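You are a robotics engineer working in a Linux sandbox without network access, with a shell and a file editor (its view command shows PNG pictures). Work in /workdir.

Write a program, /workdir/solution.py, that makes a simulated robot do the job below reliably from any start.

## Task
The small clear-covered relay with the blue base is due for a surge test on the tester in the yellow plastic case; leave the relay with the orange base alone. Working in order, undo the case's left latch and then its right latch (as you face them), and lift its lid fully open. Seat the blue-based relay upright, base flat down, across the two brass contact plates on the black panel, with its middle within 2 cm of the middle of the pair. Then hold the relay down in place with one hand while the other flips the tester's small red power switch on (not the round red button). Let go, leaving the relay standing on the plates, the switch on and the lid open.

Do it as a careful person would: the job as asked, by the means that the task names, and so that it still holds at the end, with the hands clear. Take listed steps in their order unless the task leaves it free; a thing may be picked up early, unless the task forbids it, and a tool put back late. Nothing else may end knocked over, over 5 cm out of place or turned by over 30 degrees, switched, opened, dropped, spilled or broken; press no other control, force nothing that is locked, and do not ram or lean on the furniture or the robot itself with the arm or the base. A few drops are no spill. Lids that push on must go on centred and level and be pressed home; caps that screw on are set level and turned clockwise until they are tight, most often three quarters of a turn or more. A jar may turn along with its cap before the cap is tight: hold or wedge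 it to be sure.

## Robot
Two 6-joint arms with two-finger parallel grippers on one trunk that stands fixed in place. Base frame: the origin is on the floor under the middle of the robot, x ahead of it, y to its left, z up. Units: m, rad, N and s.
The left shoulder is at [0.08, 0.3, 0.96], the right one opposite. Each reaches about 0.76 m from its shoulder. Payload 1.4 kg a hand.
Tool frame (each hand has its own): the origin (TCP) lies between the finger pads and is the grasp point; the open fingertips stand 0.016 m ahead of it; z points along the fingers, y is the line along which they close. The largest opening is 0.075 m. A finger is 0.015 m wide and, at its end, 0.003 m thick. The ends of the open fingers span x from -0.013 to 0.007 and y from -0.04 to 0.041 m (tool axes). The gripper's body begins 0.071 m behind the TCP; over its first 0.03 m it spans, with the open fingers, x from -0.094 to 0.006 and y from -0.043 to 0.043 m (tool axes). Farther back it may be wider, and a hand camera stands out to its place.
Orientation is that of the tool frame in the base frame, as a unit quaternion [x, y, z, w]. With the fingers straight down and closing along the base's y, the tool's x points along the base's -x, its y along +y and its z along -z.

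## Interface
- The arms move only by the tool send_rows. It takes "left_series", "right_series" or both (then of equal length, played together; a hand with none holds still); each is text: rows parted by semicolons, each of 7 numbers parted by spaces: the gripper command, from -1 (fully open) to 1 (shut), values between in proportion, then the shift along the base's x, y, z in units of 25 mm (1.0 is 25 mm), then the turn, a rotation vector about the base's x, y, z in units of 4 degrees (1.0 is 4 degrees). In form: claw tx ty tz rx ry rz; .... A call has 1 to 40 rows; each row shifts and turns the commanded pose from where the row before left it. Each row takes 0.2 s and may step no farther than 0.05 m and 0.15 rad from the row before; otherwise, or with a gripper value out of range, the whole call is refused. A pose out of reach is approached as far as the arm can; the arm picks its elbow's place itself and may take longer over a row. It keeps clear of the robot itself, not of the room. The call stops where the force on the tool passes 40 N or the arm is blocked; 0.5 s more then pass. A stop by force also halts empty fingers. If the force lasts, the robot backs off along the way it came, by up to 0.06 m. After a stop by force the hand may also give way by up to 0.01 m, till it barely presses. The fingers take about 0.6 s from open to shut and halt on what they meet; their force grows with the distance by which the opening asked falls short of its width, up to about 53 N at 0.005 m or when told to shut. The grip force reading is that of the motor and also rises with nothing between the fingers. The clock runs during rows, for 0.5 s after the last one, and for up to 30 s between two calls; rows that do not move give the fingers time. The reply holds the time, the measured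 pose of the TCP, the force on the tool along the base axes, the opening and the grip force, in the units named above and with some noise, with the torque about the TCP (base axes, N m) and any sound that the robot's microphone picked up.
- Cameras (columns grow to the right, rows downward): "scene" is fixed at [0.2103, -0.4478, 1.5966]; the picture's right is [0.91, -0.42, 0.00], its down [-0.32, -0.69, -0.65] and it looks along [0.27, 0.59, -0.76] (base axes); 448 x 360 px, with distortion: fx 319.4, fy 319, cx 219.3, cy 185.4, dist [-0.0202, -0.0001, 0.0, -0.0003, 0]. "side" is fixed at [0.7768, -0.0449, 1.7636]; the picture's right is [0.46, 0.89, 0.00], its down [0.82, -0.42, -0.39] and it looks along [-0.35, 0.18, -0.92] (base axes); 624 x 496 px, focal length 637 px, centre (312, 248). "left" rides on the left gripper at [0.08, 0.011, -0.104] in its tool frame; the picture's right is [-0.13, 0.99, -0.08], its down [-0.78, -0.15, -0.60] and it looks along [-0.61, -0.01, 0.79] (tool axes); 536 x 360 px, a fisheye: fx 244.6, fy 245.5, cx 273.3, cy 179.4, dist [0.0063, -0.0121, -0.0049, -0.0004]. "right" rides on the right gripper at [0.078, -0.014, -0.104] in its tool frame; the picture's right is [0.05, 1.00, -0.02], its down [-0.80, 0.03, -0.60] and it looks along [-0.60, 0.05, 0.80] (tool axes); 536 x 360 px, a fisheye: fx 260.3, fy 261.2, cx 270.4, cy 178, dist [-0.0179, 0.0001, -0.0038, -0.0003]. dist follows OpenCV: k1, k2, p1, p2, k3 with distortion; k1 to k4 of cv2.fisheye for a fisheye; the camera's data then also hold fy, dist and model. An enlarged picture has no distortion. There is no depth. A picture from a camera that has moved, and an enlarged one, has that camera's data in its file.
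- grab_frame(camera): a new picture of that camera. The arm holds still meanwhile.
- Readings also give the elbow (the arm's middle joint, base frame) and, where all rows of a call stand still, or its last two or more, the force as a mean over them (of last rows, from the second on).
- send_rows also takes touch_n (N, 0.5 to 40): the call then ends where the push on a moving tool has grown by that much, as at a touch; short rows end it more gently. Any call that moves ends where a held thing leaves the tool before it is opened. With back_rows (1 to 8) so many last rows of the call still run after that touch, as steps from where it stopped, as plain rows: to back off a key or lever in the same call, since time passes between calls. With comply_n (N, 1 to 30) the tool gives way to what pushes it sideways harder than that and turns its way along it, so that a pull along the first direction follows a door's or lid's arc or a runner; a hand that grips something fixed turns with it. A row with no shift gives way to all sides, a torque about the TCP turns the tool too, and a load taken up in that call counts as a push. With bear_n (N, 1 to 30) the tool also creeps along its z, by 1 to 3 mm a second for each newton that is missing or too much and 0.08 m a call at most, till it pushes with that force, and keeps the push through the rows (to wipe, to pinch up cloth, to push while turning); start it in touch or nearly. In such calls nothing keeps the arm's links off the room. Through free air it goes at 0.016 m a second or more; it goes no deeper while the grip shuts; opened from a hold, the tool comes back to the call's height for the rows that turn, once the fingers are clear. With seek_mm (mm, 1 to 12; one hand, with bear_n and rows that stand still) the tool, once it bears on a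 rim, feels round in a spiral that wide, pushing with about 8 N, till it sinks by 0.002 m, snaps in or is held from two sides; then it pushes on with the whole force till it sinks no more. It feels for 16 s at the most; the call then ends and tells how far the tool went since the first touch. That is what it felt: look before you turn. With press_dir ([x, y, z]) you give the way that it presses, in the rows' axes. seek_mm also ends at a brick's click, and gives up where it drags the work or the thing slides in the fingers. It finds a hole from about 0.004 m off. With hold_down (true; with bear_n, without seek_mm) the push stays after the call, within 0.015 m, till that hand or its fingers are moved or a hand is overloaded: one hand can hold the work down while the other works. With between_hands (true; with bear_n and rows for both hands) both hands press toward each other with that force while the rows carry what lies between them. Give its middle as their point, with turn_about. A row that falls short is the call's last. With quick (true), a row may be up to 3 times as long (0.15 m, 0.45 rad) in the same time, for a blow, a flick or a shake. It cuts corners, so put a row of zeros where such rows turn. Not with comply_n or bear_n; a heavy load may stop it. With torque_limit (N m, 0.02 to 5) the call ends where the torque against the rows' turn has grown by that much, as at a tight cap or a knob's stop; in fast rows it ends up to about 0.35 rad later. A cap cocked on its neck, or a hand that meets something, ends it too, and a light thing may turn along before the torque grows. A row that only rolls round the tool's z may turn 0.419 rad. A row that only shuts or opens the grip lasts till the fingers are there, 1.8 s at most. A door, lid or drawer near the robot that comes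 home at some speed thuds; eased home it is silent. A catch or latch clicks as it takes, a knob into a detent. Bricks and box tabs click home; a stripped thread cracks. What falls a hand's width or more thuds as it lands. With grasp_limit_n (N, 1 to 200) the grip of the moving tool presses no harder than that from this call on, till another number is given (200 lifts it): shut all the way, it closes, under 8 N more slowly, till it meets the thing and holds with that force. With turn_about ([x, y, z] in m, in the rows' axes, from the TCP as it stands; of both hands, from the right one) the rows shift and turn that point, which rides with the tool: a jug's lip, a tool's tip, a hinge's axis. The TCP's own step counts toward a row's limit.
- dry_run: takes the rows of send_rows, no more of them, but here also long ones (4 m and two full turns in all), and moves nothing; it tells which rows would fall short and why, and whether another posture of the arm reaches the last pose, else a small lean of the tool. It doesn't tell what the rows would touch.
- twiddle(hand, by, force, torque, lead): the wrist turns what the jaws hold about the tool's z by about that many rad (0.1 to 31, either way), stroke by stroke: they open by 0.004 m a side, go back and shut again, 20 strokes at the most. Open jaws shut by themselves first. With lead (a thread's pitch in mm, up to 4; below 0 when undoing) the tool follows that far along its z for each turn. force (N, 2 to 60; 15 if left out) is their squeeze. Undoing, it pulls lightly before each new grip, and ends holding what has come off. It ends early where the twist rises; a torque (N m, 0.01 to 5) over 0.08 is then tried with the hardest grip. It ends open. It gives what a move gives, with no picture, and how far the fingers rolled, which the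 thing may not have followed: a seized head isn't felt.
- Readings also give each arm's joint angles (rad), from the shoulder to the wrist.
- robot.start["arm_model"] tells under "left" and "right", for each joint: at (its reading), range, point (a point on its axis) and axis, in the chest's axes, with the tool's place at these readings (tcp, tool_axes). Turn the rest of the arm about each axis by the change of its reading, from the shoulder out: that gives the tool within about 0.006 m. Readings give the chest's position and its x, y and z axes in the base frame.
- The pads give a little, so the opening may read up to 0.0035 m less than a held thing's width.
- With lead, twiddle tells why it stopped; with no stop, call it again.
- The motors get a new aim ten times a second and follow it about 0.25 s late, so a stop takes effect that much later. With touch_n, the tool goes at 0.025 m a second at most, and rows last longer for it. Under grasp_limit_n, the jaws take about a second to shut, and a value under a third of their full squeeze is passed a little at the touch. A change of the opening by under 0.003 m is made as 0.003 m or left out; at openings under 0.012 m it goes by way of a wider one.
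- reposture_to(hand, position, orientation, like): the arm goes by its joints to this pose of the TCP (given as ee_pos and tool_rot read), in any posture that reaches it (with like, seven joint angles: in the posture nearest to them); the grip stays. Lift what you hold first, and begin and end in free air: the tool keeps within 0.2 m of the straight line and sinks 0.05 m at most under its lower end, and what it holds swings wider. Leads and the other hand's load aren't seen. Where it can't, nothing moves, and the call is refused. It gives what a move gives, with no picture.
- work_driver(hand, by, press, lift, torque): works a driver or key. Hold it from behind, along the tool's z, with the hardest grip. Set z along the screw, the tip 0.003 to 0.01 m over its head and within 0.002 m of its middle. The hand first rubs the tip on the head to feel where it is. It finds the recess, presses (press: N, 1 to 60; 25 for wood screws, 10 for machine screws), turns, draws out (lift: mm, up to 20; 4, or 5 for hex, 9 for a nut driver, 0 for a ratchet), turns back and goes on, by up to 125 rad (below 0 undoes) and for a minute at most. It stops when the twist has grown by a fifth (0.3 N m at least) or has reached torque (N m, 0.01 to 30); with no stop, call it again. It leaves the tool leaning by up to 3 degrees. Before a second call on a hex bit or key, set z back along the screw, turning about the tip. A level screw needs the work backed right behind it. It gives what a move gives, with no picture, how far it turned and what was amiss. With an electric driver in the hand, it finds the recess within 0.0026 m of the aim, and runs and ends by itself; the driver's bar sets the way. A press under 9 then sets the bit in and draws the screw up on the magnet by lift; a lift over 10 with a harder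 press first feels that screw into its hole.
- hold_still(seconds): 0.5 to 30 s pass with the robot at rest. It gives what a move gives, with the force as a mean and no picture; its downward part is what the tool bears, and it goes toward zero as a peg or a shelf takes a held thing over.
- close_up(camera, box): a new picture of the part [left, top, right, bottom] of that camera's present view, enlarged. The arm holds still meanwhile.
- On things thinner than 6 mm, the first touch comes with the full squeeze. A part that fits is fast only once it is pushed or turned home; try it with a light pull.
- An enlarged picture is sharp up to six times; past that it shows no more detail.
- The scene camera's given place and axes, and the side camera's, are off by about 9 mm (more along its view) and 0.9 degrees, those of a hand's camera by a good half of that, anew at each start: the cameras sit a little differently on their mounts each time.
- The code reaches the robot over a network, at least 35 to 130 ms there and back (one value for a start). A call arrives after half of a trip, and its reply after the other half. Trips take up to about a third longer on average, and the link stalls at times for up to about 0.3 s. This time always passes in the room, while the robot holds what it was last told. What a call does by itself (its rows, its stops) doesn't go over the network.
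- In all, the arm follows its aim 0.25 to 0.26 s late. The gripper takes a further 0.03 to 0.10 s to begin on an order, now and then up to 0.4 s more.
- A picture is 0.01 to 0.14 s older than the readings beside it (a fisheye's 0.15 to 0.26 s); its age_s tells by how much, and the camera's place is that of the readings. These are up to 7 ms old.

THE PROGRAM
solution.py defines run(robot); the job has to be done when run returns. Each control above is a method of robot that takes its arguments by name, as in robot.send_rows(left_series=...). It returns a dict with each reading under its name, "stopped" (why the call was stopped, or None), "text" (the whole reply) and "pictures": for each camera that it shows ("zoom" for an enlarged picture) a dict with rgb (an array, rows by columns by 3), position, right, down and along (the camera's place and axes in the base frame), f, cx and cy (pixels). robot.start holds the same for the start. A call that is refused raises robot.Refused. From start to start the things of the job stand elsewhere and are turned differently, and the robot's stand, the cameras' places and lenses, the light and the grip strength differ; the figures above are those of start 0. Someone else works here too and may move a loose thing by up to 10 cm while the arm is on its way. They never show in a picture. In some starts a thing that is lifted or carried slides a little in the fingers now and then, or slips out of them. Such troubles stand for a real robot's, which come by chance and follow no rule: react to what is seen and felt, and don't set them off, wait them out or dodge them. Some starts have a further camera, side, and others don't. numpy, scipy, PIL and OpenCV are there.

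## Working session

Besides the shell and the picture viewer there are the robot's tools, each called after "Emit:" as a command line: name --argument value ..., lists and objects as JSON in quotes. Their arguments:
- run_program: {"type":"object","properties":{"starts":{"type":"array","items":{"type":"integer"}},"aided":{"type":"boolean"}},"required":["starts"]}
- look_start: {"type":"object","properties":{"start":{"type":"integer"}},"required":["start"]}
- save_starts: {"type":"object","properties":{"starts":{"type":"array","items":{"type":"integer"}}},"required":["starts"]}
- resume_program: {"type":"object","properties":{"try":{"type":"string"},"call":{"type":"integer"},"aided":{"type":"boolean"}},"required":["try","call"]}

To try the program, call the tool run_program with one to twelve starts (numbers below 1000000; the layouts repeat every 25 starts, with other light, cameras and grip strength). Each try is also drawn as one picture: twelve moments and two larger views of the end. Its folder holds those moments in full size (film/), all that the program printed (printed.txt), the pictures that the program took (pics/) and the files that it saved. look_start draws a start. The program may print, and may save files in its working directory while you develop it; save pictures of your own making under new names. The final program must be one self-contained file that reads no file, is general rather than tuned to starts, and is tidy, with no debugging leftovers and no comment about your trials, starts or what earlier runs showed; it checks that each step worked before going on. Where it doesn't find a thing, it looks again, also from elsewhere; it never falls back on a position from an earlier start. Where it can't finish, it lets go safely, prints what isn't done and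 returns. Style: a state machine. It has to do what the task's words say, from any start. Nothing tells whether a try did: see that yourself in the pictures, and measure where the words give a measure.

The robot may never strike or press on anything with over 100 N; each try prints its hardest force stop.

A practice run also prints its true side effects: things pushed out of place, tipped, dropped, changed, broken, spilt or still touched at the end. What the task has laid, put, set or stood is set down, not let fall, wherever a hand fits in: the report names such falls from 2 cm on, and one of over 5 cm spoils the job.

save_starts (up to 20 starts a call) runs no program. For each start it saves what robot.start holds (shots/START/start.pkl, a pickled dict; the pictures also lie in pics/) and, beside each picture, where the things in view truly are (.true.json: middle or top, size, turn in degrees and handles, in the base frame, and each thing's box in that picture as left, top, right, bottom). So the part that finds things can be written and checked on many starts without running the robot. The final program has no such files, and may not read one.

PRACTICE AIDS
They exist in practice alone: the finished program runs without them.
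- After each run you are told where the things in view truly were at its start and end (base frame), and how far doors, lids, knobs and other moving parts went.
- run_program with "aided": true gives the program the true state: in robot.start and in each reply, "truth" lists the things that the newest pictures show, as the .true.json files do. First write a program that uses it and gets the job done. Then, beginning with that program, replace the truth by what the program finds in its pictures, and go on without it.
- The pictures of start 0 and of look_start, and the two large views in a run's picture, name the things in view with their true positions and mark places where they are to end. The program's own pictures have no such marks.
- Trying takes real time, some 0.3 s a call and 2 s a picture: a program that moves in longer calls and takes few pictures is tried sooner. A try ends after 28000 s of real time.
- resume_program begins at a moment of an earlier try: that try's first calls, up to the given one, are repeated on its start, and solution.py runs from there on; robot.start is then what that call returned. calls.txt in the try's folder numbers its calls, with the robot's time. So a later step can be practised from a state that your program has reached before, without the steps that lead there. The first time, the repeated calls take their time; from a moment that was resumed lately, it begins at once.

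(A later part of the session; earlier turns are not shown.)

```bash
cd /workdir; cat src/e_job.py
```

```text
# --------------------------------------------------------------------------------------------------------- job

class State(enum.Enum):
    SURVEY = "finding the tester and the relays"
    LEFT_LATCH = "undoing the left latch"
    RIGHT_LATCH = "undoing the right latch"
    OPEN_LID = "opening the lid"
    SEAT_RELAY = "seating the relay on the plates"
    SWITCH_ON = "switching on while the relay is held down"
    PUT_BACK = "putting the tester back in its place"
    CHECK = "checking the result"
    MAKE_ROOM = "setting the relay aside"
    BRING_NEAR = "sliding the tester within reach"
    DONE = "done"


STEPS = list(State)[:8]
MOST_VISITS = 9

HARDEST_GRIP, RELAY_GRIP, KEEPER_GRIP, HOLD_DOWN_FORCE = 200, 25, 15, 7
PRISE_SPREAD = 0.017
LIFT = 0.035 * Z
RELAY_SPHERES = np.array([(x, y, z) for x in (-10, 10) for y in (-10, 10) for z in (-19, 0, 19)]) * MM
SEAT_TOLERANCE = 0.012
# How far from its shoulder an arm still works with ease at the open lid, the plates and before the switch.
LID_REACH, SEAT_REACH, HOLD_REACH, HOLD_ACROSS_REACH, FLIP_REACH = 0.67, 0.635, 0.715, 0.5, 0.59
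LEEWAY = 0.015


def cheapest(costs):
    """From an array of costs for each arm: the arm and the index of the least; None and None if all are infinite."""
    arm = min(costs, key=lambda key: costs[key].min())
    return (arm, costs[arm].argmin()) if np.isfinite(costs[arm].min()) else (None, None)


def stand_off(p, R):
    """Where the hand waits before it closes in on a relay."""
    return p - 0.045 * R[..., 2] + 0.03 * Z, R


def pinch(R, height, short):
    """The tool's pose, or many, in the frame of a relay that it takes so many mm above and short of its middle."""
    return Pose(mm(0, 0, height) - short * MM * R[..., 2], R)


def relay_grasps():
    """Sets of ways to take the relay, each with the opening that it needs and with its cost."""
    across = tool_axes(*grid((0, 90, 180, 270), range(0, 181, 5), (0, 180)))
    endwise = tool_axes(*grid(range(0, 360, 10), (90,), (-90, 90)))
    for R, height, opening, cost in ((across, 12, 56, 0), (across, 12, 46, 1.5), (across, -10, 46, 2), (endwise, 0, 72, 2)):
        yield pinch(R, height, 4), opening * MM, cost
        yield pinch(R, height, 13), opening * MM, cost + 1


def resting(places, axes):
    """The poses of a relay that rests on any of some places with its axes so, turned any way about the vertical."""
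    R = turn(Z, np.arange(0, 360, 10) * DEG) @ axes
    return Pose(np.repeat(places, len(R), 0) + abs(axes[2]) @ RELAY_HALF * Z, np.tile(R, (len(places), 1, 1)))


class Job:
    """The state machine. A state's method does one step, checks it, and gives the next state or raises Setback."""

    def __init__(self, robot):
        self.scene = Scene(robot)
        self.done = set()
        self.home, self.relay_stand = None, None

    def run(self):
        state, visits = State.SURVEY, collections.Counter()
        while state is not State.DONE and visits[state] < MOST_VISITS:
            self.scene.variety = 0.2 * visits[state]
            visits[state] += 1
            try:
                self.clear_hands()
                if state is not State.SURVEY:
                    self.scene.track_tester()
                state = getattr(self, state.name.lower())()
            except Setback as setback:
                print(f"Setback in {state.value}: {setback}.")
                self.let_go()
        if state is not State.DONE:
            self.give_up()

    def after(self, *finished):
        """Note steps as done. Gives the first step that isn't."""
        self.done.update(finished)
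        return next((step for step in STEPS if step not in self.done), State.DONE)

    def clear_hands(self):
        for arm in self.scene.arms:
            self.scene.park(arm)

    def let_go(self):
        """Stop pushing, release what is pinched and draw the fingers off it."""
        for arm in self.scene.arms:
            try:
                arm.relax()
                if len(arm.load) and arm.gap() > 0.02:
                    arm.feel(arm.pose().shifted(-0.2 * Z), -Z, 0.2)
                arm.load = arm.load[:0]
                if arm.gap() > arm.opening + 0.005:
                    arm.grip(min(arm.gap() + 0.02, FULL_OPENING))
                if arm.distance(arm.pose().p) > 0.3:
                    arm.nudge(0.015 * Z - 0.035 * arm.pose().R[:, 2])
            except Setback as setback:
                print(f"Setback in letting go: {setback}.")

    def give_up(self):
        try:
            self.clear_hands()
            self.put_back()
            self.clear_hands()
        except Setback:
            self.let_go()
        print("Not done: " + "; ".join(step.value for step in STEPS if step not in self.done) + ".")

    # The states.

    def survey(self):
        scene = self.scene
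        scene.find_tester()
        for arm in scene.arms:
            scene.calibrate(arm)
            if arm.distance(scene.tester.p) < 0.8:
                scene.register(arm)
            scene.park(arm)
        scene.orange, scene.relay = scene.search(orange, False), scene.search(blue, True)
        if not scene.relay:
            raise Setback("the relay with the blue base isn't in sight")
        self.relay_stand = scene.relay.p
        return self.after(State.SURVEY)

    def left_latch(self):
        return self.undo_latch("left", State.LEFT_LATCH)

    def right_latch(self):
        return self.undo_latch("right", State.RIGHT_LATCH)

    def undo_latch(self, name, step):
        """Slip the shut fingertips in behind the hasp, prise it off its keeper by opening them, and sweep it down."""
        scene, tester, x = self.scene, self.scene.tester, LATCH_X[name]
        swerve, first, last, roll = grid(range(-20, 21, 10), range(20, 46, 5), range(25, 51, 5), (-90, 90))
        R = tool_axes(scene.back() + swerve, first, roll)
        way = [(tester(mm(x, y, z)) - R @ TIP, R) for y, z in ((-150, 165), (-125, 128), (-111, 126))]
        heel_to_lid = np.maximum(-R[:, :, 0] @ tester.R[:, 1], 0)
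        cost = 2 * abs(swerve) + 6 * heel_to_lid + 1.5 * abs(first - 25 * DEG) + 0.3 * abs(last - 45 * DEG)
        for angle in range(20, 181, 20):
            R = tool_axes(scene.back() + swerve, first + (last - first) * angle / 180, roll)
            on_leg = on_hasp(name, angle * DEG, np.interp(angle, (20, 60), (0.05, 0.038)))
            way.append((tester(on_leg) - R @ (TIP - 0.012 * X), R))

        def plan(ignored):
            touched = ("body", "hasps", "lid")
            return cheapest({arm: cost + np.max([scene.strain(arm, p, R, 0, touched, ignored) for p, R in way], 0)
                             for arm in scene.arms})

        arm, choice = plan(())
        tab = [on_hasp(name, np.linspace(0, np.pi, 20), 0.054) + side * X for side in (-0.013, 0, 0.013)]
        if not arm or scene.relay and relay_box(scene.relay).distance(tester(np.vstack(tab))).min() < 0.008:
            return State.MAKE_ROOM if plan(("relay",))[0] else State.BRING_NEAR
        above, ready, against_lid, *sweep = (Pose(p[choice], R[choice]) for p, R in way)
        scene.travel(arm, above, 0)
        if hasp_hangs_open(scene.register(arm), tester, name):
            return self.after(step)
        arm.reach(ready)
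        arm.nudge(against_lid.p - ready.p + 0.01 * tester.R[:, 1], step=0.004)
        for _ in range(4):
            arm.line(arm.leaning(Pose(arm.pose().p, ready.R), tester.R @ [0, 4, -12]), step=0.004)
            if tester.local(arm.pose()(TIP))[2] < 0.118:
                break
        arm.grip(0.011, grasp_limit_n=HARDEST_GRIP)
        arm.relax()
        arm.opening = PRISE_SPREAD / np.cos(first[choice])
        arm.nudge(tester.R @ mm(0, -16, 0), step=0.005)
        arm.opening = 0
        arm.line(sweep[0])
        if tester.local(arm.pose()(TIP))[1] > -0.125:
            raise Setback("the hasp doesn't come off its keeper")
        arm.line(*sweep[1:], step=0.01)
        arm.line(arm.pose().shifted(tester.R @ mm(0, -10, 0) - 0.02 * arm.pose().R[:, 2]), above.shifted(-0.01 * tester.R[:, 1]))
        if not hasp_hangs_open(scene.register(arm), tester, name):
            raise Setback("the hasp doesn't hang open")
        return self.after(step)

    def open_lid(self):
        """Pinch a keeper on the lid's front and lead it round the hinge, till the lid's own weight takes it home."""
        scene, tester = self.scene, self.scene.tester
        if scene.lid:
            scene.measure_lid(scene.nearer_arm(tester.p))
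            if scene.lid == LID_OPEN:
                return self.after(State.OPEN_LID)
        side, swerve, first, last, end = grid((-1, 1), range(-15, 16, 5), (55, 60, 65), range(50, 91, 10),
                                              (105,) if scene.lid else (93, 96, 99, 102))
        keeper = mm(0, -126, 113) + np.outer(np.sign(side), mm(LATCH_X["right"], 0, 0))
        arc = [(tester(HINGE + np.einsum("nij,nj->ni", turn(X, -angle), keeper - HINGE)),
                tool_axes(scene.back() + swerve, first + (angle / end) ** 2 * (last - first)))
               for angle in np.linspace(scene.lid, end, 21)]
        before = arc[0][0] + tester.R @ mm(0, -55, 20), arc[0][1]
        arm, choice = cheapest({
            arm: scene.strain(arm, *before, 0.04) + 3 * abs(swerve) + abs(first - 60 * DEG) + 0.5 * last - 3 * end
            + np.max([scene.strain(arm, p, R, 0.04, ("body",), ("lid",)) for p, R in arc[::5]], 0) for arm in scene.arms})
        if not arm:
            return State.BRING_NEAR
        before, *arc = (Pose(p[choice], R[choice]) for p, R in [before] + arc)
        if scene.lid:
            scene.turn_camera_on(arm, tester(HINGE), 0.36, 0)
            scene.register(arm)
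        scene.travel(arm, before, 0.04)
        if not scene.lid:
            scene.register(arm)
        arm.reach(arc[0].shifted(-0.006 * tester.R[:, 1]))
        arm.nudge(0.007 * tester.R[:, 1])
        arm.grip(0, grasp_limit_n=KEEPER_GRIP * (1 + 2 * scene.variety))
        if not 0.009 < arm.gap() < 0.021:
            raise Setback("the fingers missed the lid's keeper")
        self.home = self.home or tester
        try:
            arm.line(*arc[1:], step=0.009)
        except Setback as setback:
            print(f"The lid's swing ended early: {setback}.")
        arm.grip(0.04)
        arm.line(arm.pose().shifted(0.03 * Z - 0.04 * arm.pose().R[:, 2]))
        scene.measure_lid(arm)
        if not scene.lid:
            self.done -= {State.LEFT_LATCH, State.RIGHT_LATCH}
        return self.after(State.OPEN_LID) if scene.lid == LID_OPEN else self.after()

    def seat_relay(self):
        """Stand the relay on the plates. If no hand can do so at one go, first put it where that is easier."""
        scene = self.scene
        self.find_relay()
        if not self.within_reach(State.SEAT_RELAY, scene.tester, LEEWAY):
            return State.BRING_NEAR
        if self.move_relay(seat=True):
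            return self.after(State.SEAT_RELAY) if self.seated() else State.SEAT_RELAY
        if scene.on_panel(scene.relay) and not self.within_reach(State.SEAT_RELAY, scene.tester, -0.08):
            return State.BRING_NEAR
        return State.MAKE_ROOM

    def switch_on(self):
        """Press the relay down with one hand's fingertips while the other's push the lever over."""
        tester = self.scene.tester
        if not self.within_reach(State.SWITCH_ON, tester, LEEWAY):
            return State.BRING_NEAR
        holder, flipper = self.hands_for_switching(tester, LEEWAY)
        before_lever, push = self.poise_at_switch(flipper)
        above_relay = self.hold_down(holder)
        if not above_relay:
            self.done.discard(State.SEAT_RELAY)
            return State.SEAT_RELAY
        for _ in range(3):
            push = push.shifted(-0.5 * self.flip(flipper, push))
            flipper.line(flipper.pose().shifted(-0.015 * push.R[:, 2]), before_lever)
            if self.look_at_lever(flipper):
                holder.relax()
                holder.line(above_relay)
                return self.after(State.SWITCH_ON)
        raise Setback("the lever doesn't go over")

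    def put_back(self):
        if self.home and norm(self.home.p - self.scene.tester.p) > 0.02:
            self.slide_tester(self.home(HANDLE) - self.scene.tester(HANDLE))
            return State.PUT_BACK
        return self.after(State.PUT_BACK)

    def check(self):
        scene = self.scene
        arm = scene.nearer_arm(scene.tester(PLATES))
        scene.turn_camera_on(arm, scene.tester(PLATES), 0.26)
        scene.register(arm)
        scene.relay = scene.spot(scene.masked(arm.view(scene.tester(PLATES), 0.11)), blue)
        scene.park(arm)
        if not self.seated(0.017):
            self.done -= {State.SEAT_RELAY, State.PUT_BACK}
            return State.SEAT_RELAY
        return self.after(State.CHECK)

    def make_room(self):
        """Stand the relay on a free spot. If it is too close before the tester for that, first push the tester back."""
        scene = self.scene
        self.find_relay()
        if self.move_relay(seat=False):
            return self.after()
        if scene.on_panel(scene.relay) or scene.tester.local(scene.relay.p)[1] < -0.21:
            scene.relay = None
            raise Setback("no hand can get at the relay")
        self.slide_tester(scene.tester.R @ mm(-15, 45, 0))
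        return State.MAKE_ROOM

    def bring_near(self):
        """Slide the tester by as little as brings the rest of the job within reach, keeping it off the relays."""
        scene, tester = self.scene, self.scene.tester
        footprint = [scene.obstacles(scene.left)[name] for name in ("body", "handle", "hasps")]

        def clears(shift, relay):
            if not relay or scene.on_panel(relay):
                return True
            swept = relay(RELAY_SPHERES) - np.linspace(0.3 * shift, shift, 8)[:, None]
            return min(box.distance(swept).min() for box in footprint) > 0.022

        shifts = sorted((mm(x, y, 0) for x in range(-80, 21, 10) for y in range(-240, -29, 10)),
                        key=lambda shift: norm(shift * [1.5, 1, 0]))
        shifts = [shift for shift in shifts @ tester.R.T if clears(shift, scene.orange)]
        for last in (State.SWITCH_ON, State.SEAT_RELAY):
            steps = {self.after(), *STEPS[:STEPS.index(last) + 1]} - self.done
            serving = [shift for shift in shifts if all(self.within_reach(step, tester.shifted(shift), 0) for step in steps)]
            for shift in serving:
                if clears(shift, scene.relay):
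                    self.slide_tester(shift)
                    return self.after()
        if not serving:
            raise Setback("the tester can't be brought within reach")
        return State.MAKE_ROOM

    def within_reach(self, step, tester, leeway):
        """Whether the arms would do a step with ease if the tester stood at a pose."""
        scene = self.scene
        if step is State.OPEN_LID:
            return min(scene.nearest(tester(mm(x, 140, 0))) for x in LATCH_X.values()) < LID_REACH + leeway
        if step is State.SEAT_RELAY:
            places = [PLATES] + ([scene.tester.local(scene.relay.p)] if scene.on_panel(scene.relay) else [])
            return max(scene.nearest(tester(place)) for place in places) < SEAT_REACH + leeway
        return step is not State.SWITCH_ON or bool(self.hands_for_switching(tester, leeway))

    # The relay.

    def find_relay(self):
        self.scene.relay = self.scene.relay or self.scene.search(blue, True)
        self.clear_hands()
        if not self.scene.relay:
            raise Setback("the relay with the blue base isn't in sight")

    def seated(self, tolerance=SEAT_TOLERANCE):
        relay = self.scene.relay
        return relay and relay.R[2, 2] > 0.9 and norm((relay.p - self.scene.tester(PLATES))[:2]) < tolerance

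    def handling(self, arm, opening, held, relay):
        """What it costs an arm to come to a resting relay, hold it and leave; for many grasps or many resting poses."""
        p, R = relay.p + (relay.R @ held.p[..., None])[..., 0], relay.R @ held.R
        return sum(share * self.scene.strain(arm, place, R, opening, (), ("relay",))
                   for share, place in ((1, p), (0.5, p + LIFT), (0.5, stand_off(p, R)[0])))

    def relay_goals(self, seat):
        """Sets of poses for the relay, each with the cost of going on from there, and the most wanted set first.

        They are: on the plates, upright on the table, and lying so that it can be stood up with the next move.
        """
        scene, home = self.scene, self.home or self.scene.tester
        plates = [scene.tester(PLATES)] * seat
        things = scene.obstacles(scene.left, ("table", "relay", "arm")).values()
        rows = sorted({-0.243, min(home.local(self.relay_stand)[1], -0.243)}, reverse=True)
        spots = [home(x * MM * X + y * Y) for y in rows for x in (110, 80, 40, 150, 0, -40, -80)]
        spots = [spot for spot in spots if min(thing.distance(spot + 0.04 * Z) for thing in things) > 0.05]
        for places in filter(None, (plates, spots)):
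            yield resting(places, np.eye(3)), 0
        if scene.relay.R[2, 2] < 0.9 and plates + spots:
            upright, lying = resting(plates + spots, np.eye(3)), resting(spots + plates, turn(X, np.pi / 2))
            grasps = [pinch(R, 12, 4) for R in tool_axes(*grid((270,), range(35, 66, 5), (0, 180)))]
            yield lying, np.min([self.handling(arm, 0.056, held, lying) + self.handling(arm, 0.056, held, upright).min()
                                 for arm in scene.arms for held in grasps], 0)

    def plan_move(self, seat, poised):
        """The easiest way to put the relay at a goal: an arm, its opening, and its pose here and there; or None."""
        scene, takes = self.scene, []
        for arm, (held, opening, cost) in itertools.product(scene.arms, relay_grasps()):
            p, R = scene.relay(held.p), scene.relay.R @ held.R
            end_on = abs(unit(scene.relay.local(stand_off(p, R)[0] + R @ arm.mount.p))[:, 2]) > 0.9
            change = np.minimum(norm(rotation_vector(R @ arm.pose().R.T), axis=1) / 0.2, 1) if arm is poised else 2
            costs = cost + self.handling(arm, opening, held, scene.relay) + 0.7 * end_on + 0.5 * change
            takes += [(costs[i], arm, opening, Pose(held.p[i], held.R[i])) for i in np.flatnonzero(np.isfinite(costs))]
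        for goals, onward in self.relay_goals(seat):
            plan, least = None, np.inf
            for cost, arm, opening, held in sorted(takes, key=lambda take: take[0]):
                if cost + np.min(onward) >= least:
                    break
                costs = cost + self.handling(arm, opening, held, goals) + onward + np.linspace(0, 0.3, len(goals.p))
                if costs.min() < least:
                    goal = Pose(goals.p[costs.argmin()], goals.R[costs.argmin()])
                    plan, least = (arm, opening, scene.relay @ held, goal @ held), costs.min()
            if plan:
                return plan
        return None

    def move_relay(self, seat):
        """Take the relay, set it down at a goal and look at it there. False if no arm can do that."""
        scene, arm = self.scene, None
        for _ in range(5):
            plan = self.plan_move(seat, arm)
            if not plan:
                return False
            poised, (arm, opening, take, put) = arm, plan
            waiting = Pose(*stand_off(take.p, take.R))
            if arm is poised and norm((waiting @ arm.mount).p - (arm.pose() @ arm.mount).p) + norm(waiting.p - arm.pose().p) < 0.06:
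                break
            scene.park(scene.other(arm))
            scene.travel(arm, waiting, opening)
            self.look_at_relay(arm)
        else:
            raise Setback("the relay doesn't stay where it is seen")
        arm.opening = opening
        held = take.inverse() @ scene.relay
        arm.reach(take.shifted(0.5 * (waiting.p - take.p)), tolerance=0.004)
        self.look_at_relay(arm)
        miss = scene.relay.p - take(held.p)
        if norm(miss) > 0.01:
            raise Setback("the relay has moved")
        arm.nudge(take.p + miss - arm.pose().p)
        arm.settle(take.shifted(miss))
        scene.relay = None
        arm.grip(0, grasp_limit_n=RELAY_GRIP)
        if not -0.009 < arm.gap() - 2 * abs(held.R[1]) @ RELAY_HALF < 0.003:
            raise Setback("the fingers missed the relay")
        arm.load = np.c_[held(RELAY_SPHERES), [0.012] * len(RELAY_SPHERES)]
        arm.nudge(LIFT)
        scene.travel(arm, put.shifted(LIFT), speed=0.6)
        if scene.on_panel(put):
            scene.register(arm)
        arm.settle(put.shifted(LIFT), tolerance=0.004)
        if arm.gap() < 0.02:
            raise Setback("the relay slipped from the fingers")
        if not arm.feel(put, -Z, 0.02):
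            raise Setback("nothing takes the relay's weight")
        arm.load = arm.load[:0]
        arm.grip(opening)
        arm.nudge(stand_off(put.p, put.R)[0] - put.p)
        scene.relay = put @ held
        self.look_at_relay(arm)
        return True

    def look_at_relay(self, arm):
        """Find the relay anew from close by. It is forgotten if it isn't there."""
        scene, expected = self.scene, self.scene.relay
        scene.relay = None
        scene.register(arm, needed=scene.on_panel(expected))
        for radius in (0.07, 0.25):
            view = scene.masked(arm.view(expected.p, radius))
            found = scene.spot(view, blue, expected)
            if found:
                break
        else:
            raise Setback("the relay isn't where it was")
        found, _ = best_of(fit(view, relay_model(blue, True), found, 0.015, (lean, lean, 0.1), search=search)
                           for lean, search in ((0, 0), (0.03, 0), (0.03, 0.03), (0.03, 0.08)))
        floor = PLATES[2] if scene.on_panel(found) else 0
        level = Rotation.align_vectors(Z, found.R @ np.round(found.R[2]))[0].as_matrix() @ found.R
        scene.relay = Pose([*found.p[:2], scene.tester.p[2] + floor + abs(level[2]) @ RELAY_HALF], level)
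        arm.correct(scene.relay @ found.inverse())

    # The switch.

    def hands_for_switching(self, tester, leeway):
        """The arms that hold the relay and flip the switch with the tester at a pose; None if they don't reach."""
        scene = self.scene
        for holder, reach in ((scene.right, HOLD_REACH), (scene.left, HOLD_ACROSS_REACH)):
            if (holder.distance(tester(PLATES)) < reach + leeway
                    and scene.other(holder).distance(tester(SWITCH_PIVOT - 0.14 * Y)) < FLIP_REACH + leeway):
                return holder, scene.other(holder)
        return None

    def poise_at_switch(self, arm):
        """Bring the shut fingers to where the lever shows just below them. Gives that pose, and the one to push from."""
        scene, tester = self.scene, self.scene.tester
        swerve, tilt = grid(range(-25, 26, 5), range(35, 76, 5))
        R = tool_axes(scene.back() + swerve, tilt)
        lower = np.outer(np.interp(tilt / DEG, (50, 70), (0, 0.002)), Z)
        way = [tester(mm(-100, y, 100)) - lower - R @ TIP for y in (-47, -30)]
        cost = sum(scene.strain(arm, p, R, 0, ("body", "switch")) for p in way) + 1.5 * abs(swerve) + 0.7 * abs(tilt - 50 * DEG)
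        if np.isinf(cost.min()):
            raise Setback("the hand can't get at the switch")
        push = Pose(way[0][cost.argmin()], R[cost.argmin()])
        swerve, tilt, farther = grid(range(-25, 26, 5), range(25, 51, 5), range(8))
        R = tool_axes(scene.back() + swerve, tilt)
        sight_line = turn(Y, 16 * DEG) @ unit(-arm.mount.p)
        p = tester(SWITCH_PIVOT) - (R @ sight_line) * (0.2 + 0.02 * farther / DEG)[:, None] - R @ arm.mount.p
        cost = scene.strain(arm, p, R, 0) + 2 * norm(rotation_vector(R @ push.R.T), axis=1) + 8 * norm(p - push.p, axis=1)
        if np.isinf(cost.min()):
            raise Setback("the hand has no place to look at the switch from")
        before = Pose(p[cost.argmin()], R[cost.argmin()])
        scene.travel(arm, before, 0)
        self.look_at_lever(arm)
        return before, push

    def look_at_lever(self, arm):
        """Line a hand up with the lever. True if that is on, by its look or else by the click that it gave."""
        scene = self.scene
        scene.register(arm)
        on, pose = find_lever(scene.masked(arm.view(scene.tester(SWITCH_PIVOT), 0.05)), scene.tester)
        arm.correct(scene.tester @ pose.inverse())
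        return scene.rig.clicked() if on is None else on

    def hold_down(self, arm):
        """Press on the relay's top. Gives the pose that the hand came from, or None if the relay isn't seated."""
        scene = self.scene
        swerve, tilt, roll = grid(range(-30, 31, 10), range(0, 81, 5), (-90, -45, 0, 45, 90))
        R = tool_axes(bearing(scene.relay.p - arm.foot) + swerve, tilt, roll)
        from_top = abs(R[:, 2, :2]) @ mm(5, 2)[:, None] * Z - R @ TIP
        aloof = 0.025 * Z - 0.03 * unit((scene.relay.p - arm.foot) * [1, 1, 0])
        cost = sum(scene.strain(arm, scene.relay(RELAY_HALF * Z) + from_top + off, R, 0, ("relay",)) for off in (0, aloof))
        cost += abs(swerve) + abs(tilt - 20 * DEG) + 0.3 * abs(roll)
        if np.isinf(cost.min()):
            raise Setback("the hand can't get over the relay")
        on_top = Pose(from_top[cost.argmin()], R[cost.argmin()])
        above = on_top.shifted(scene.relay(RELAY_HALF * Z) + aloof)
        scene.travel(arm, above, 0)
        self.look_at_relay(arm)
        if not self.seated(0.015):
            return None
        on_top = on_top.shifted(scene.relay(RELAY_HALF * Z))
        arm.reach(on_top.shifted(0.025 * Z), tolerance=0.004)
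        if not arm.feel(on_top, -Z, 0.008):
            raise Setback("the fingertips missed the relay's top")
        arm.line(arm.leaning(arm.corrected(arm.aim), -HOLD_DOWN_FORCE * Z), step=0.005)
        if norm(arm.pose()(TIP) - on_top(TIP)) > 0.014:
            raise Setback("the fingertips slid on the relay's top")
        return above

    def flip(self, arm, push):
        """Feel for the lever, then push harder and harder till it clicks or gives. Gives how far the tips slid aside."""
        back, rig = self.scene.tester.R[:, 1], self.scene.rig
        rig.sounds.clear()
        arm.reach(push.shifted(-0.014 * back))
        arm.feel(push, back, 0.005)
        touching, strayed = arm.corrected(arm.aim), np.zeros(3)
        direction = unit(back + 0.3 * push.R[:, 2] * (push.R[2, 2] > -0.5))
        for force in range(2, 27, 2):
            if rig.clicked() or (arm.pose().p - push.p) @ back > 0.014:
                break
            strayed = arm.pose().p - push.p
            arm.line(arm.leaning(touching, force * direction))
        arm.relax()
        return strayed - strayed @ back * back

    # The tester.

    def slide_tester(self, shift):
        """Pinch the carrying handle and draw it along the table by a shift; slowly if the relay rides on the plates."""
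        scene, tester = self.scene, self.scene.tester
        self.home = self.home or tester
        swerve, tilt, roll = grid(range(-10, 11, 5), range(25, 71, 5), (-90, 90))
        R = tool_axes(scene.back() + swerve, tilt, roll)
        moving = ("handle", "hasps", "body", "lid", "switch", "button") + ("relay",) * int(scene.on_panel(scene.relay))
        way = [tester(HANDLE) - away * R[..., 2] for away in (0.075, 0.004)]
        arm, choice = cheapest({
            arm: sum(scene.strain(arm, p, R, 0.034, ("handle", "hasps", "body")) for p in way) + 2 * abs(swerve) + abs(tilt - 40 * DEG)
            + scene.strain(arm, way[1] + shift, R, 0.034, (), moving)
            for arm in scene.arms})
        if not arm:
            raise Setback("no hand can get at the tester's handle")
        above, take = (Pose(p[choice], R[choice]) for p in way)
        scene.travel(arm, above, 0.034)
        scene.register(arm)
        arm.reach(take.shifted(-0.025 * take.R[:, 2]))
        arm.nudge(0.025 * take.R[:, 2])
        arm.grip(0, grasp_limit_n=HARDEST_GRIP)
        if not 0.011 < arm.gap() < 0.022:
            raise Setback("the fingers missed the handle")
        start, force = arm.pose(), 6 * unit(shift)
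        for _ in range(40):
            miss = (start.p + shift - arm.pose().p) * [1, 1, 0]
            if norm(miss) < 0.006 or norm(force) > 30 or arm.gap() < 0.011:
                break
            on_way = Pose([*(arm.pose().p + unit(miss) * min(norm(miss), 0.02))[:2], start.p[2]], start.R)
            arm.line(arm.leaning(on_way, force - 3 * Z), step=0.0015 if scene.on_panel(scene.relay) else 0.006)
            force += 100 * (on_way.p - arm.pose().p) * [1, 1, 0]
        arm.relax()
        moved = (arm.pose().p - start.p) * [1, 1, 0]
        arm.grip(0.034)
        arm.nudge(above.p - take.p)
        scene.move_tester(tester.shifted(moved))


def run(robot):
    Job(robot).run()
```

```bash
cd /workdir; cat src/d_scene.py
```

```text
# ------------------------------------------------------------------------------------------------------- scene

TESTER_SUPPORT, RELAY_SUPPORT, FINGER_SUPPORT = 0.5, 0.38, 0.25
# How far each joint has to stay, and likes to stay, from its low and its high end. A straight elbow is hard to steer.
LEAST_SLACK = np.array([0.05, 0.05, 0.5, 0.05, 0.05, 0.03] + [0.05, 0.05, 0.2, 0.05, 0.05, 0.03])
EASY_SLACK = np.array([0.2, 0.2, 0.95, 0.3, 0.3, 0.15] + [0.2, 0.2, 0.6, 0.3, 0.3, 0.15])
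FORECOURT = mm(80, -250, 20)


def relay_box(pose):
    return Box(pose, -RELAY_HALF / MM, RELAY_HALF / MM)


class Scene:
    """The arms and cameras, what they have seen of the things on the table, and safe ways among those things.

    The tester's pose is the reference: every camera is lined up with it before its picture is used.
    """

    def __init__(self, robot):
        self.rig = Rig(robot)
        self.left, self.right = self.arms = [Arm(self.rig, side) for side in ("left", "right")]
        self.cameras = [Camera(self.rig, name) for name in ("side", "scene") if name in robot.start["pictures"]]
        self.lookouts = []
        self.tester, self.relay, self.orange = None, None, None
        self.lid = 0.0
        self.random, self.variety = np.random.default_rng(0), 0.0

    def other(self, arm):
        return self.right if arm is self.left else self.left

    def nearer_arm(self, point):
        return min(self.arms, key=lambda arm: arm.distance(point))

    def nearest(self, point):
        """How far a point is from the nearer shoulder."""
        return self.nearer_arm(point).distance(point)

    def back(self):
        """The heading from the tester's front to its back."""
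        return bearing(self.tester.R[:, 1])

    def obstacles(self, arm, ignored=()):
        """What an arm has to keep off, by name. The table to the right of the job's things counts as taken."""
        other, tester = self.other(arm), self.tester
        centres, radii = other.spheres(other.posture(), other.opening)
        things = {"arm": Balls(centres, radii + 0.055),
                  "trunk": Box(Pose(self.rig.readings["chest position"]), (-130, -500, -200), (130, 500, -70)),
                  "shoulder": Box(Pose(arm.foot), (-70, -70, -70), (70, 70, 60))}
        if tester:
            relays = {name: pose for name, pose in (("relay", self.relay), ("orange", self.orange)) if pose}
            right_end = max([tester.local(pose.p)[0] / MM + 60 for pose in relays.values()] + [205])
            things.update({name: relay_box(pose) for name, pose in relays.items()},
                          table=Box(tester, (-2000, -2000, -200), (2000, 2000, 0)),
                          body=Hollow(Box(tester, (-155, -122, 0), (155, 115, 100)),
                                      Box(tester, (-135, -95, 83), (135, 95, 500))),
                          handle=Box(tester, (-58, -155, 50), (58, -110, 70)),
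                          hasps=Box(tester, (-113, -135, 15), (113, -110, 70)),
                          lid=Box(tester @ lid_swing(self.lid), (-155, -117, 100), (155, 115, 147)),
                          switch=Box(tester, (-108, -46, 84), (-92, -24, 107)),
                          button=Box(tester, (-52, -57, 84), (-28, -33, 95)),
                          beside=Box(tester, (220, -150, 0), (800, 400, 280)),
                          beyond=Box(tester, (right_end, -360, 0), (800, -150, 280)))
        return {name: thing for name, thing in things.items() if name not in ignored}

    def strain(self, arm, p, R, opening, touched=(), ignored=()):
        """What it costs an arm to take each of many poses: more near its limits or a thing, and infinite beyond."""
        q, things = arm.joints(p, R), self.obstacles(arm, ignored)
        slack = np.hstack([q - JOINT_LOW, JOINT_HIGH - q])
        able = (slack > LEAST_SLACK / (1 + self.variety)).all(-1)
        cost = np.where(able, 3 * np.maximum(EASY_SLACK - slack, 0).sum(-1), np.inf)
        if able.any():
            touched = [things.pop(name) for name in touched if name in things]
            room = arm.clearance(q[able], things.values(), opening, touched)
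            cost[able] += np.where(room.min(-1) > 0.003, 40 * np.maximum(0.025 - room, 0).sum(-1), np.inf)
        return cost + self.variety * self.random.random(len(cost))

    def travel(self, arm, goal, opening=None, **options):
        things = list(self.obstacles(arm).values())
        if self.tester:
            things.append(Box(self.tester, (-2000, -2000, -200), (2000, 2000, 2 * RELAY_HALF[2] / MM)))
        arm.travel(goal, things, opening, **options)

    def park(self, arm):
        """Draw an arm back over its shoulder, out of the way of the other arm and of the cameras."""
        heading = bearing(self.tester.p - arm.foot) if self.tester else arm.posture()[0]
        heading = np.clip(heading, *((-0.5, 1.5) if arm is self.left else (-1.5, 0.5)))
        home = Pose(arm.foot + turn(Z, heading) @ [0.25, 0, 0.13], tool_axes(heading, 25 * DEG))
        if not self.tester and arm.pose().p[2] < arm.foot[2]:
            arm.nudge(0.1 * Z - 0.02 * turn(Z, heading) @ X, step=0.025)
        if norm(home.p - arm.pose().p) > 0.06:
            self.travel(arm, home)

    def turn_camera_on(self, arm, point, distance, opening=FULL_OPENING):
        """Bring a hand's camera to where it looks past the fingertips at a point, from about that distance."""
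        swerve, tilt, farther = grid(range(-45, 46, 15), range(-10, 61, 10), range(15))
        R = tool_axes(bearing(point - arm.foot) + swerve, tilt)
        extra = 0.025 * farther / DEG
        p = point + R @ unit(arm.mount.p) * (distance - norm(arm.mount.p) + extra)[:, None]
        cost = self.strain(arm, p, R, opening) + abs(swerve) + abs(tilt - 10 * DEG) + 5 * extra
        if np.isinf(cost.min()):
            raise Setback(f"the {arm.side} hand has no place to look from")
        self.travel(arm, Pose(p[cost.argmin()], R[cost.argmin()]), opening)

    def masked(self, view):
        return view.hide(self.left.parts() + self.right.parts())

    def calibrate(self, arm):
        """Find how the camera sits on a hand from its fingertips, seen against the yellow tester."""
        middle = self.tester(mm(0, 0, 120))
        self.turn_camera_on(arm, middle, 0.3, np.interp(arm.distance(middle), (0.7, 1.0), (FULL_OPENING, 0.04)))
        view = arm.view()
        view.pose = arm.mount
        pose, support = fit(view, [Shape(not_yellow, fingers(arm.gap())[:2])], Pose(), 0.008, 0.005, search=0.1, starts=3)
        if support < FINGER_SUPPORT:
            raise Setback(f"the {arm.side} fingertips don't show against the tester")
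        arm.mount = pose.inverse() @ arm.mount

    def register(self, arm, needed=True):
        """Find where a hand really is from its picture of the tester. Gives that picture."""
        view, hand = self.masked(arm.view()), arm.pose().p
        for shift, tilt, starts in ((0.02, 0.05, 6), (0.03, 0.1, 20)):
            pose, support = fit(view, tester_model(self.lid), self.tester, shift, tilt, hand, search=0.1, starts=starts)
            motion = self.tester @ pose.inverse()
            if support > TESTER_SUPPORT and norm(motion(hand) - hand) < 0.06:
                arm.correct(motion)
                view.pose = motion @ view.pose
                return view
        if needed:
            arm.forget_correction()
            raise Setback(f"the {arm.side} hand doesn't see the tester where it was")
        return view

    def find_tester(self):
        """Find the shut tester with the fixed cameras or, failing that, by looking round with the hands."""
        findings = [(camera, *find_tester(self.masked(camera.view()))) for camera in self.cameras]
        findings = [(camera, pose) for camera, pose, support in findings if support > TESTER_SUPPORT]
        self.tester = findings[0][1] if findings else self.look_round()
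        self.lookouts = [camera for camera, _ in findings]
        for camera, pose in findings:
            camera.whole.pose = self.tester @ pose.inverse() @ camera.whole.pose

    def look_round(self):
        for heading in (0, 0.6, -0.6, 1.2, -1.2):
            arm = self.left if heading >= 0 else self.right
            self.travel(arm, Pose(arm.foot + turn(Z, heading) @ [0.33, 0, 0.17], tool_axes(heading, 20 * DEG)))
            pose, support = find_tester(self.masked(arm.view()))
            if support > 0.6 * TESTER_SUPPORT:
                return pose
        raise Setback("the tester isn't in sight")

    def track_tester(self):
        """Look whether the tester still stands where it stood, and follow it if it doesn't."""
        for eye in self.lookouts + self.arms:
            if eye in self.arms:
                self.turn_camera_on(eye, self.tester(mm(0, 0, 100)), 0.42)
            view = self.masked(eye.view())
            for spread, starts in ((0.01, 1), (0.07, 25)):
                pose, support = fit(view, tester_model(self.lid), self.tester, spread * (X + Y), 3 * spread * Z,
                                    search=0.05, starts=starts)
                if support > TESTER_SUPPORT + 0.1 * (starts == 1):
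                    if norm(pose(HANDLE) - self.tester(HANDLE)) + norm(pose(HINGE) - self.tester(HINGE)) > 0.008:
                        self.move_tester(pose)
                    return
        raise Setback("the tester isn't in sight")

    def on_panel(self, pose):
        return pose is not None and self.tester.local(pose.p)[2] > PANEL_HEIGHT

    def move_tester(self, pose):
        if self.on_panel(self.relay):
            self.relay = pose @ self.tester.inverse() @ self.relay
        self.tester = pose

    def measure_lid(self, arm):
        """See how far the lid stands open, with a hand's camera and, once that hand is parked, with the fixed ones."""
        self.turn_camera_on(arm, self.tester(mm(0, 50, 190)), 0.42, 0)
        views = [self.masked(arm.view())]
        self.park(arm)
        views += [self.masked(camera.view()) for camera in self.lookouts]
        models = [Shape(yellow, BODY)], [Shape(yellow, BODY, WELL)] + tester_model(LID_OPEN)[1:]
        doubts = [(0.02, 0.05, views[0].pose.p)] + [(0.02 * (X + Y), 0.05 * Z)] * len(self.lookouts)
        bodies = [best_of(fit(view, model, self.tester, *doubt, search=0.08, starts=4) for model in models)[0]
                  for view, doubt in zip(views, doubts)]
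        angle = lid_angle(list(zip(views, bodies)))
        self.lid = LID_OPEN if angle > LID_OPEN - 4.5 * DEG else angle

    def spot(self, view, colour, expected=None):
        """The relay with a base of that colour, on the table or on the panel, if a view shows it."""
        tester, findings = self.tester, []
        for shift, tilt, starts in ((0.008, 0.15 * Z, 4), (0.018, (0.03, 0.03, 0.15), 12)) if expected else ():
            findings.append(fit(view, relay_model(colour, True), expected, shift, tilt, search=0.08, starts=starts))
            if findings[-1][1] > 1.4 * RELAY_SUPPORT:
                return findings[-1][0]
        body, lid = [tester(BODY[0]), tester(np.vstack(HANDLE_KNOTS))], [(tester @ lid_swing(self.lid))(LID[0])]
        if colour is blue and tester.local(view.pose.p)[1] < HANDLE[1]:
            body = lid = []
        view = view.hide(lid)
        floors = [(view.hide(body), 0, lambda p: norm(p - mm(50, -120, 0)) < 0.38 and any(abs(p[:2]) > (0.15, 0.11)))]
        if self.lid and colour is blue:
            floors.append((view, PANEL_HEIGHT, lambda p: all(abs(p[:2]) < (0.14, 0.1))))
        for ways in np.split(resting_axes(), [3])[:1 + (colour is blue)]:
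            findings += [find_relay(seen, colour, tester, floor, inside, ways) for seen, floor, inside in floors]
            pose, support = best_of(findings)
            if support > 1.3 * RELAY_SUPPORT:
                break
        return pose if support > RELAY_SUPPORT else None

    def search(self, colour, thorough):
        """Look for a relay with the fixed cameras and the nearer hand; if thorough, with both hands and farther round."""
        places = [FORECOURT] + [mm(0, 0, 100)] * bool(self.lid)
        looks = [(camera, place) for camera in self.lookouts for place in places]
        places += [mm(x, y, 20) for x, y in ((-100, -250), (200, -200), (80, -350), (-220, -80))] * thorough
        hands = sorted(self.arms, key=lambda arm: arm.distance(self.tester(FORECOURT)))[:1 + thorough]
        looks += [(arm, place) for arm in hands for place in places]
        if self.variety:
            looks.sort(key=lambda look: look[0] is not hands[0])
        for eye, place in looks:
            if eye in self.arms:
                self.park(self.other(eye))
                self.turn_camera_on(eye, self.tester(place), 0.3)
                view = self.register(eye, needed=False)
            else:
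                view = self.masked(eye.view(self.tester(place), 0.24))
            found = self.spot(view, colour)
            if found:
                return found
        return None
```

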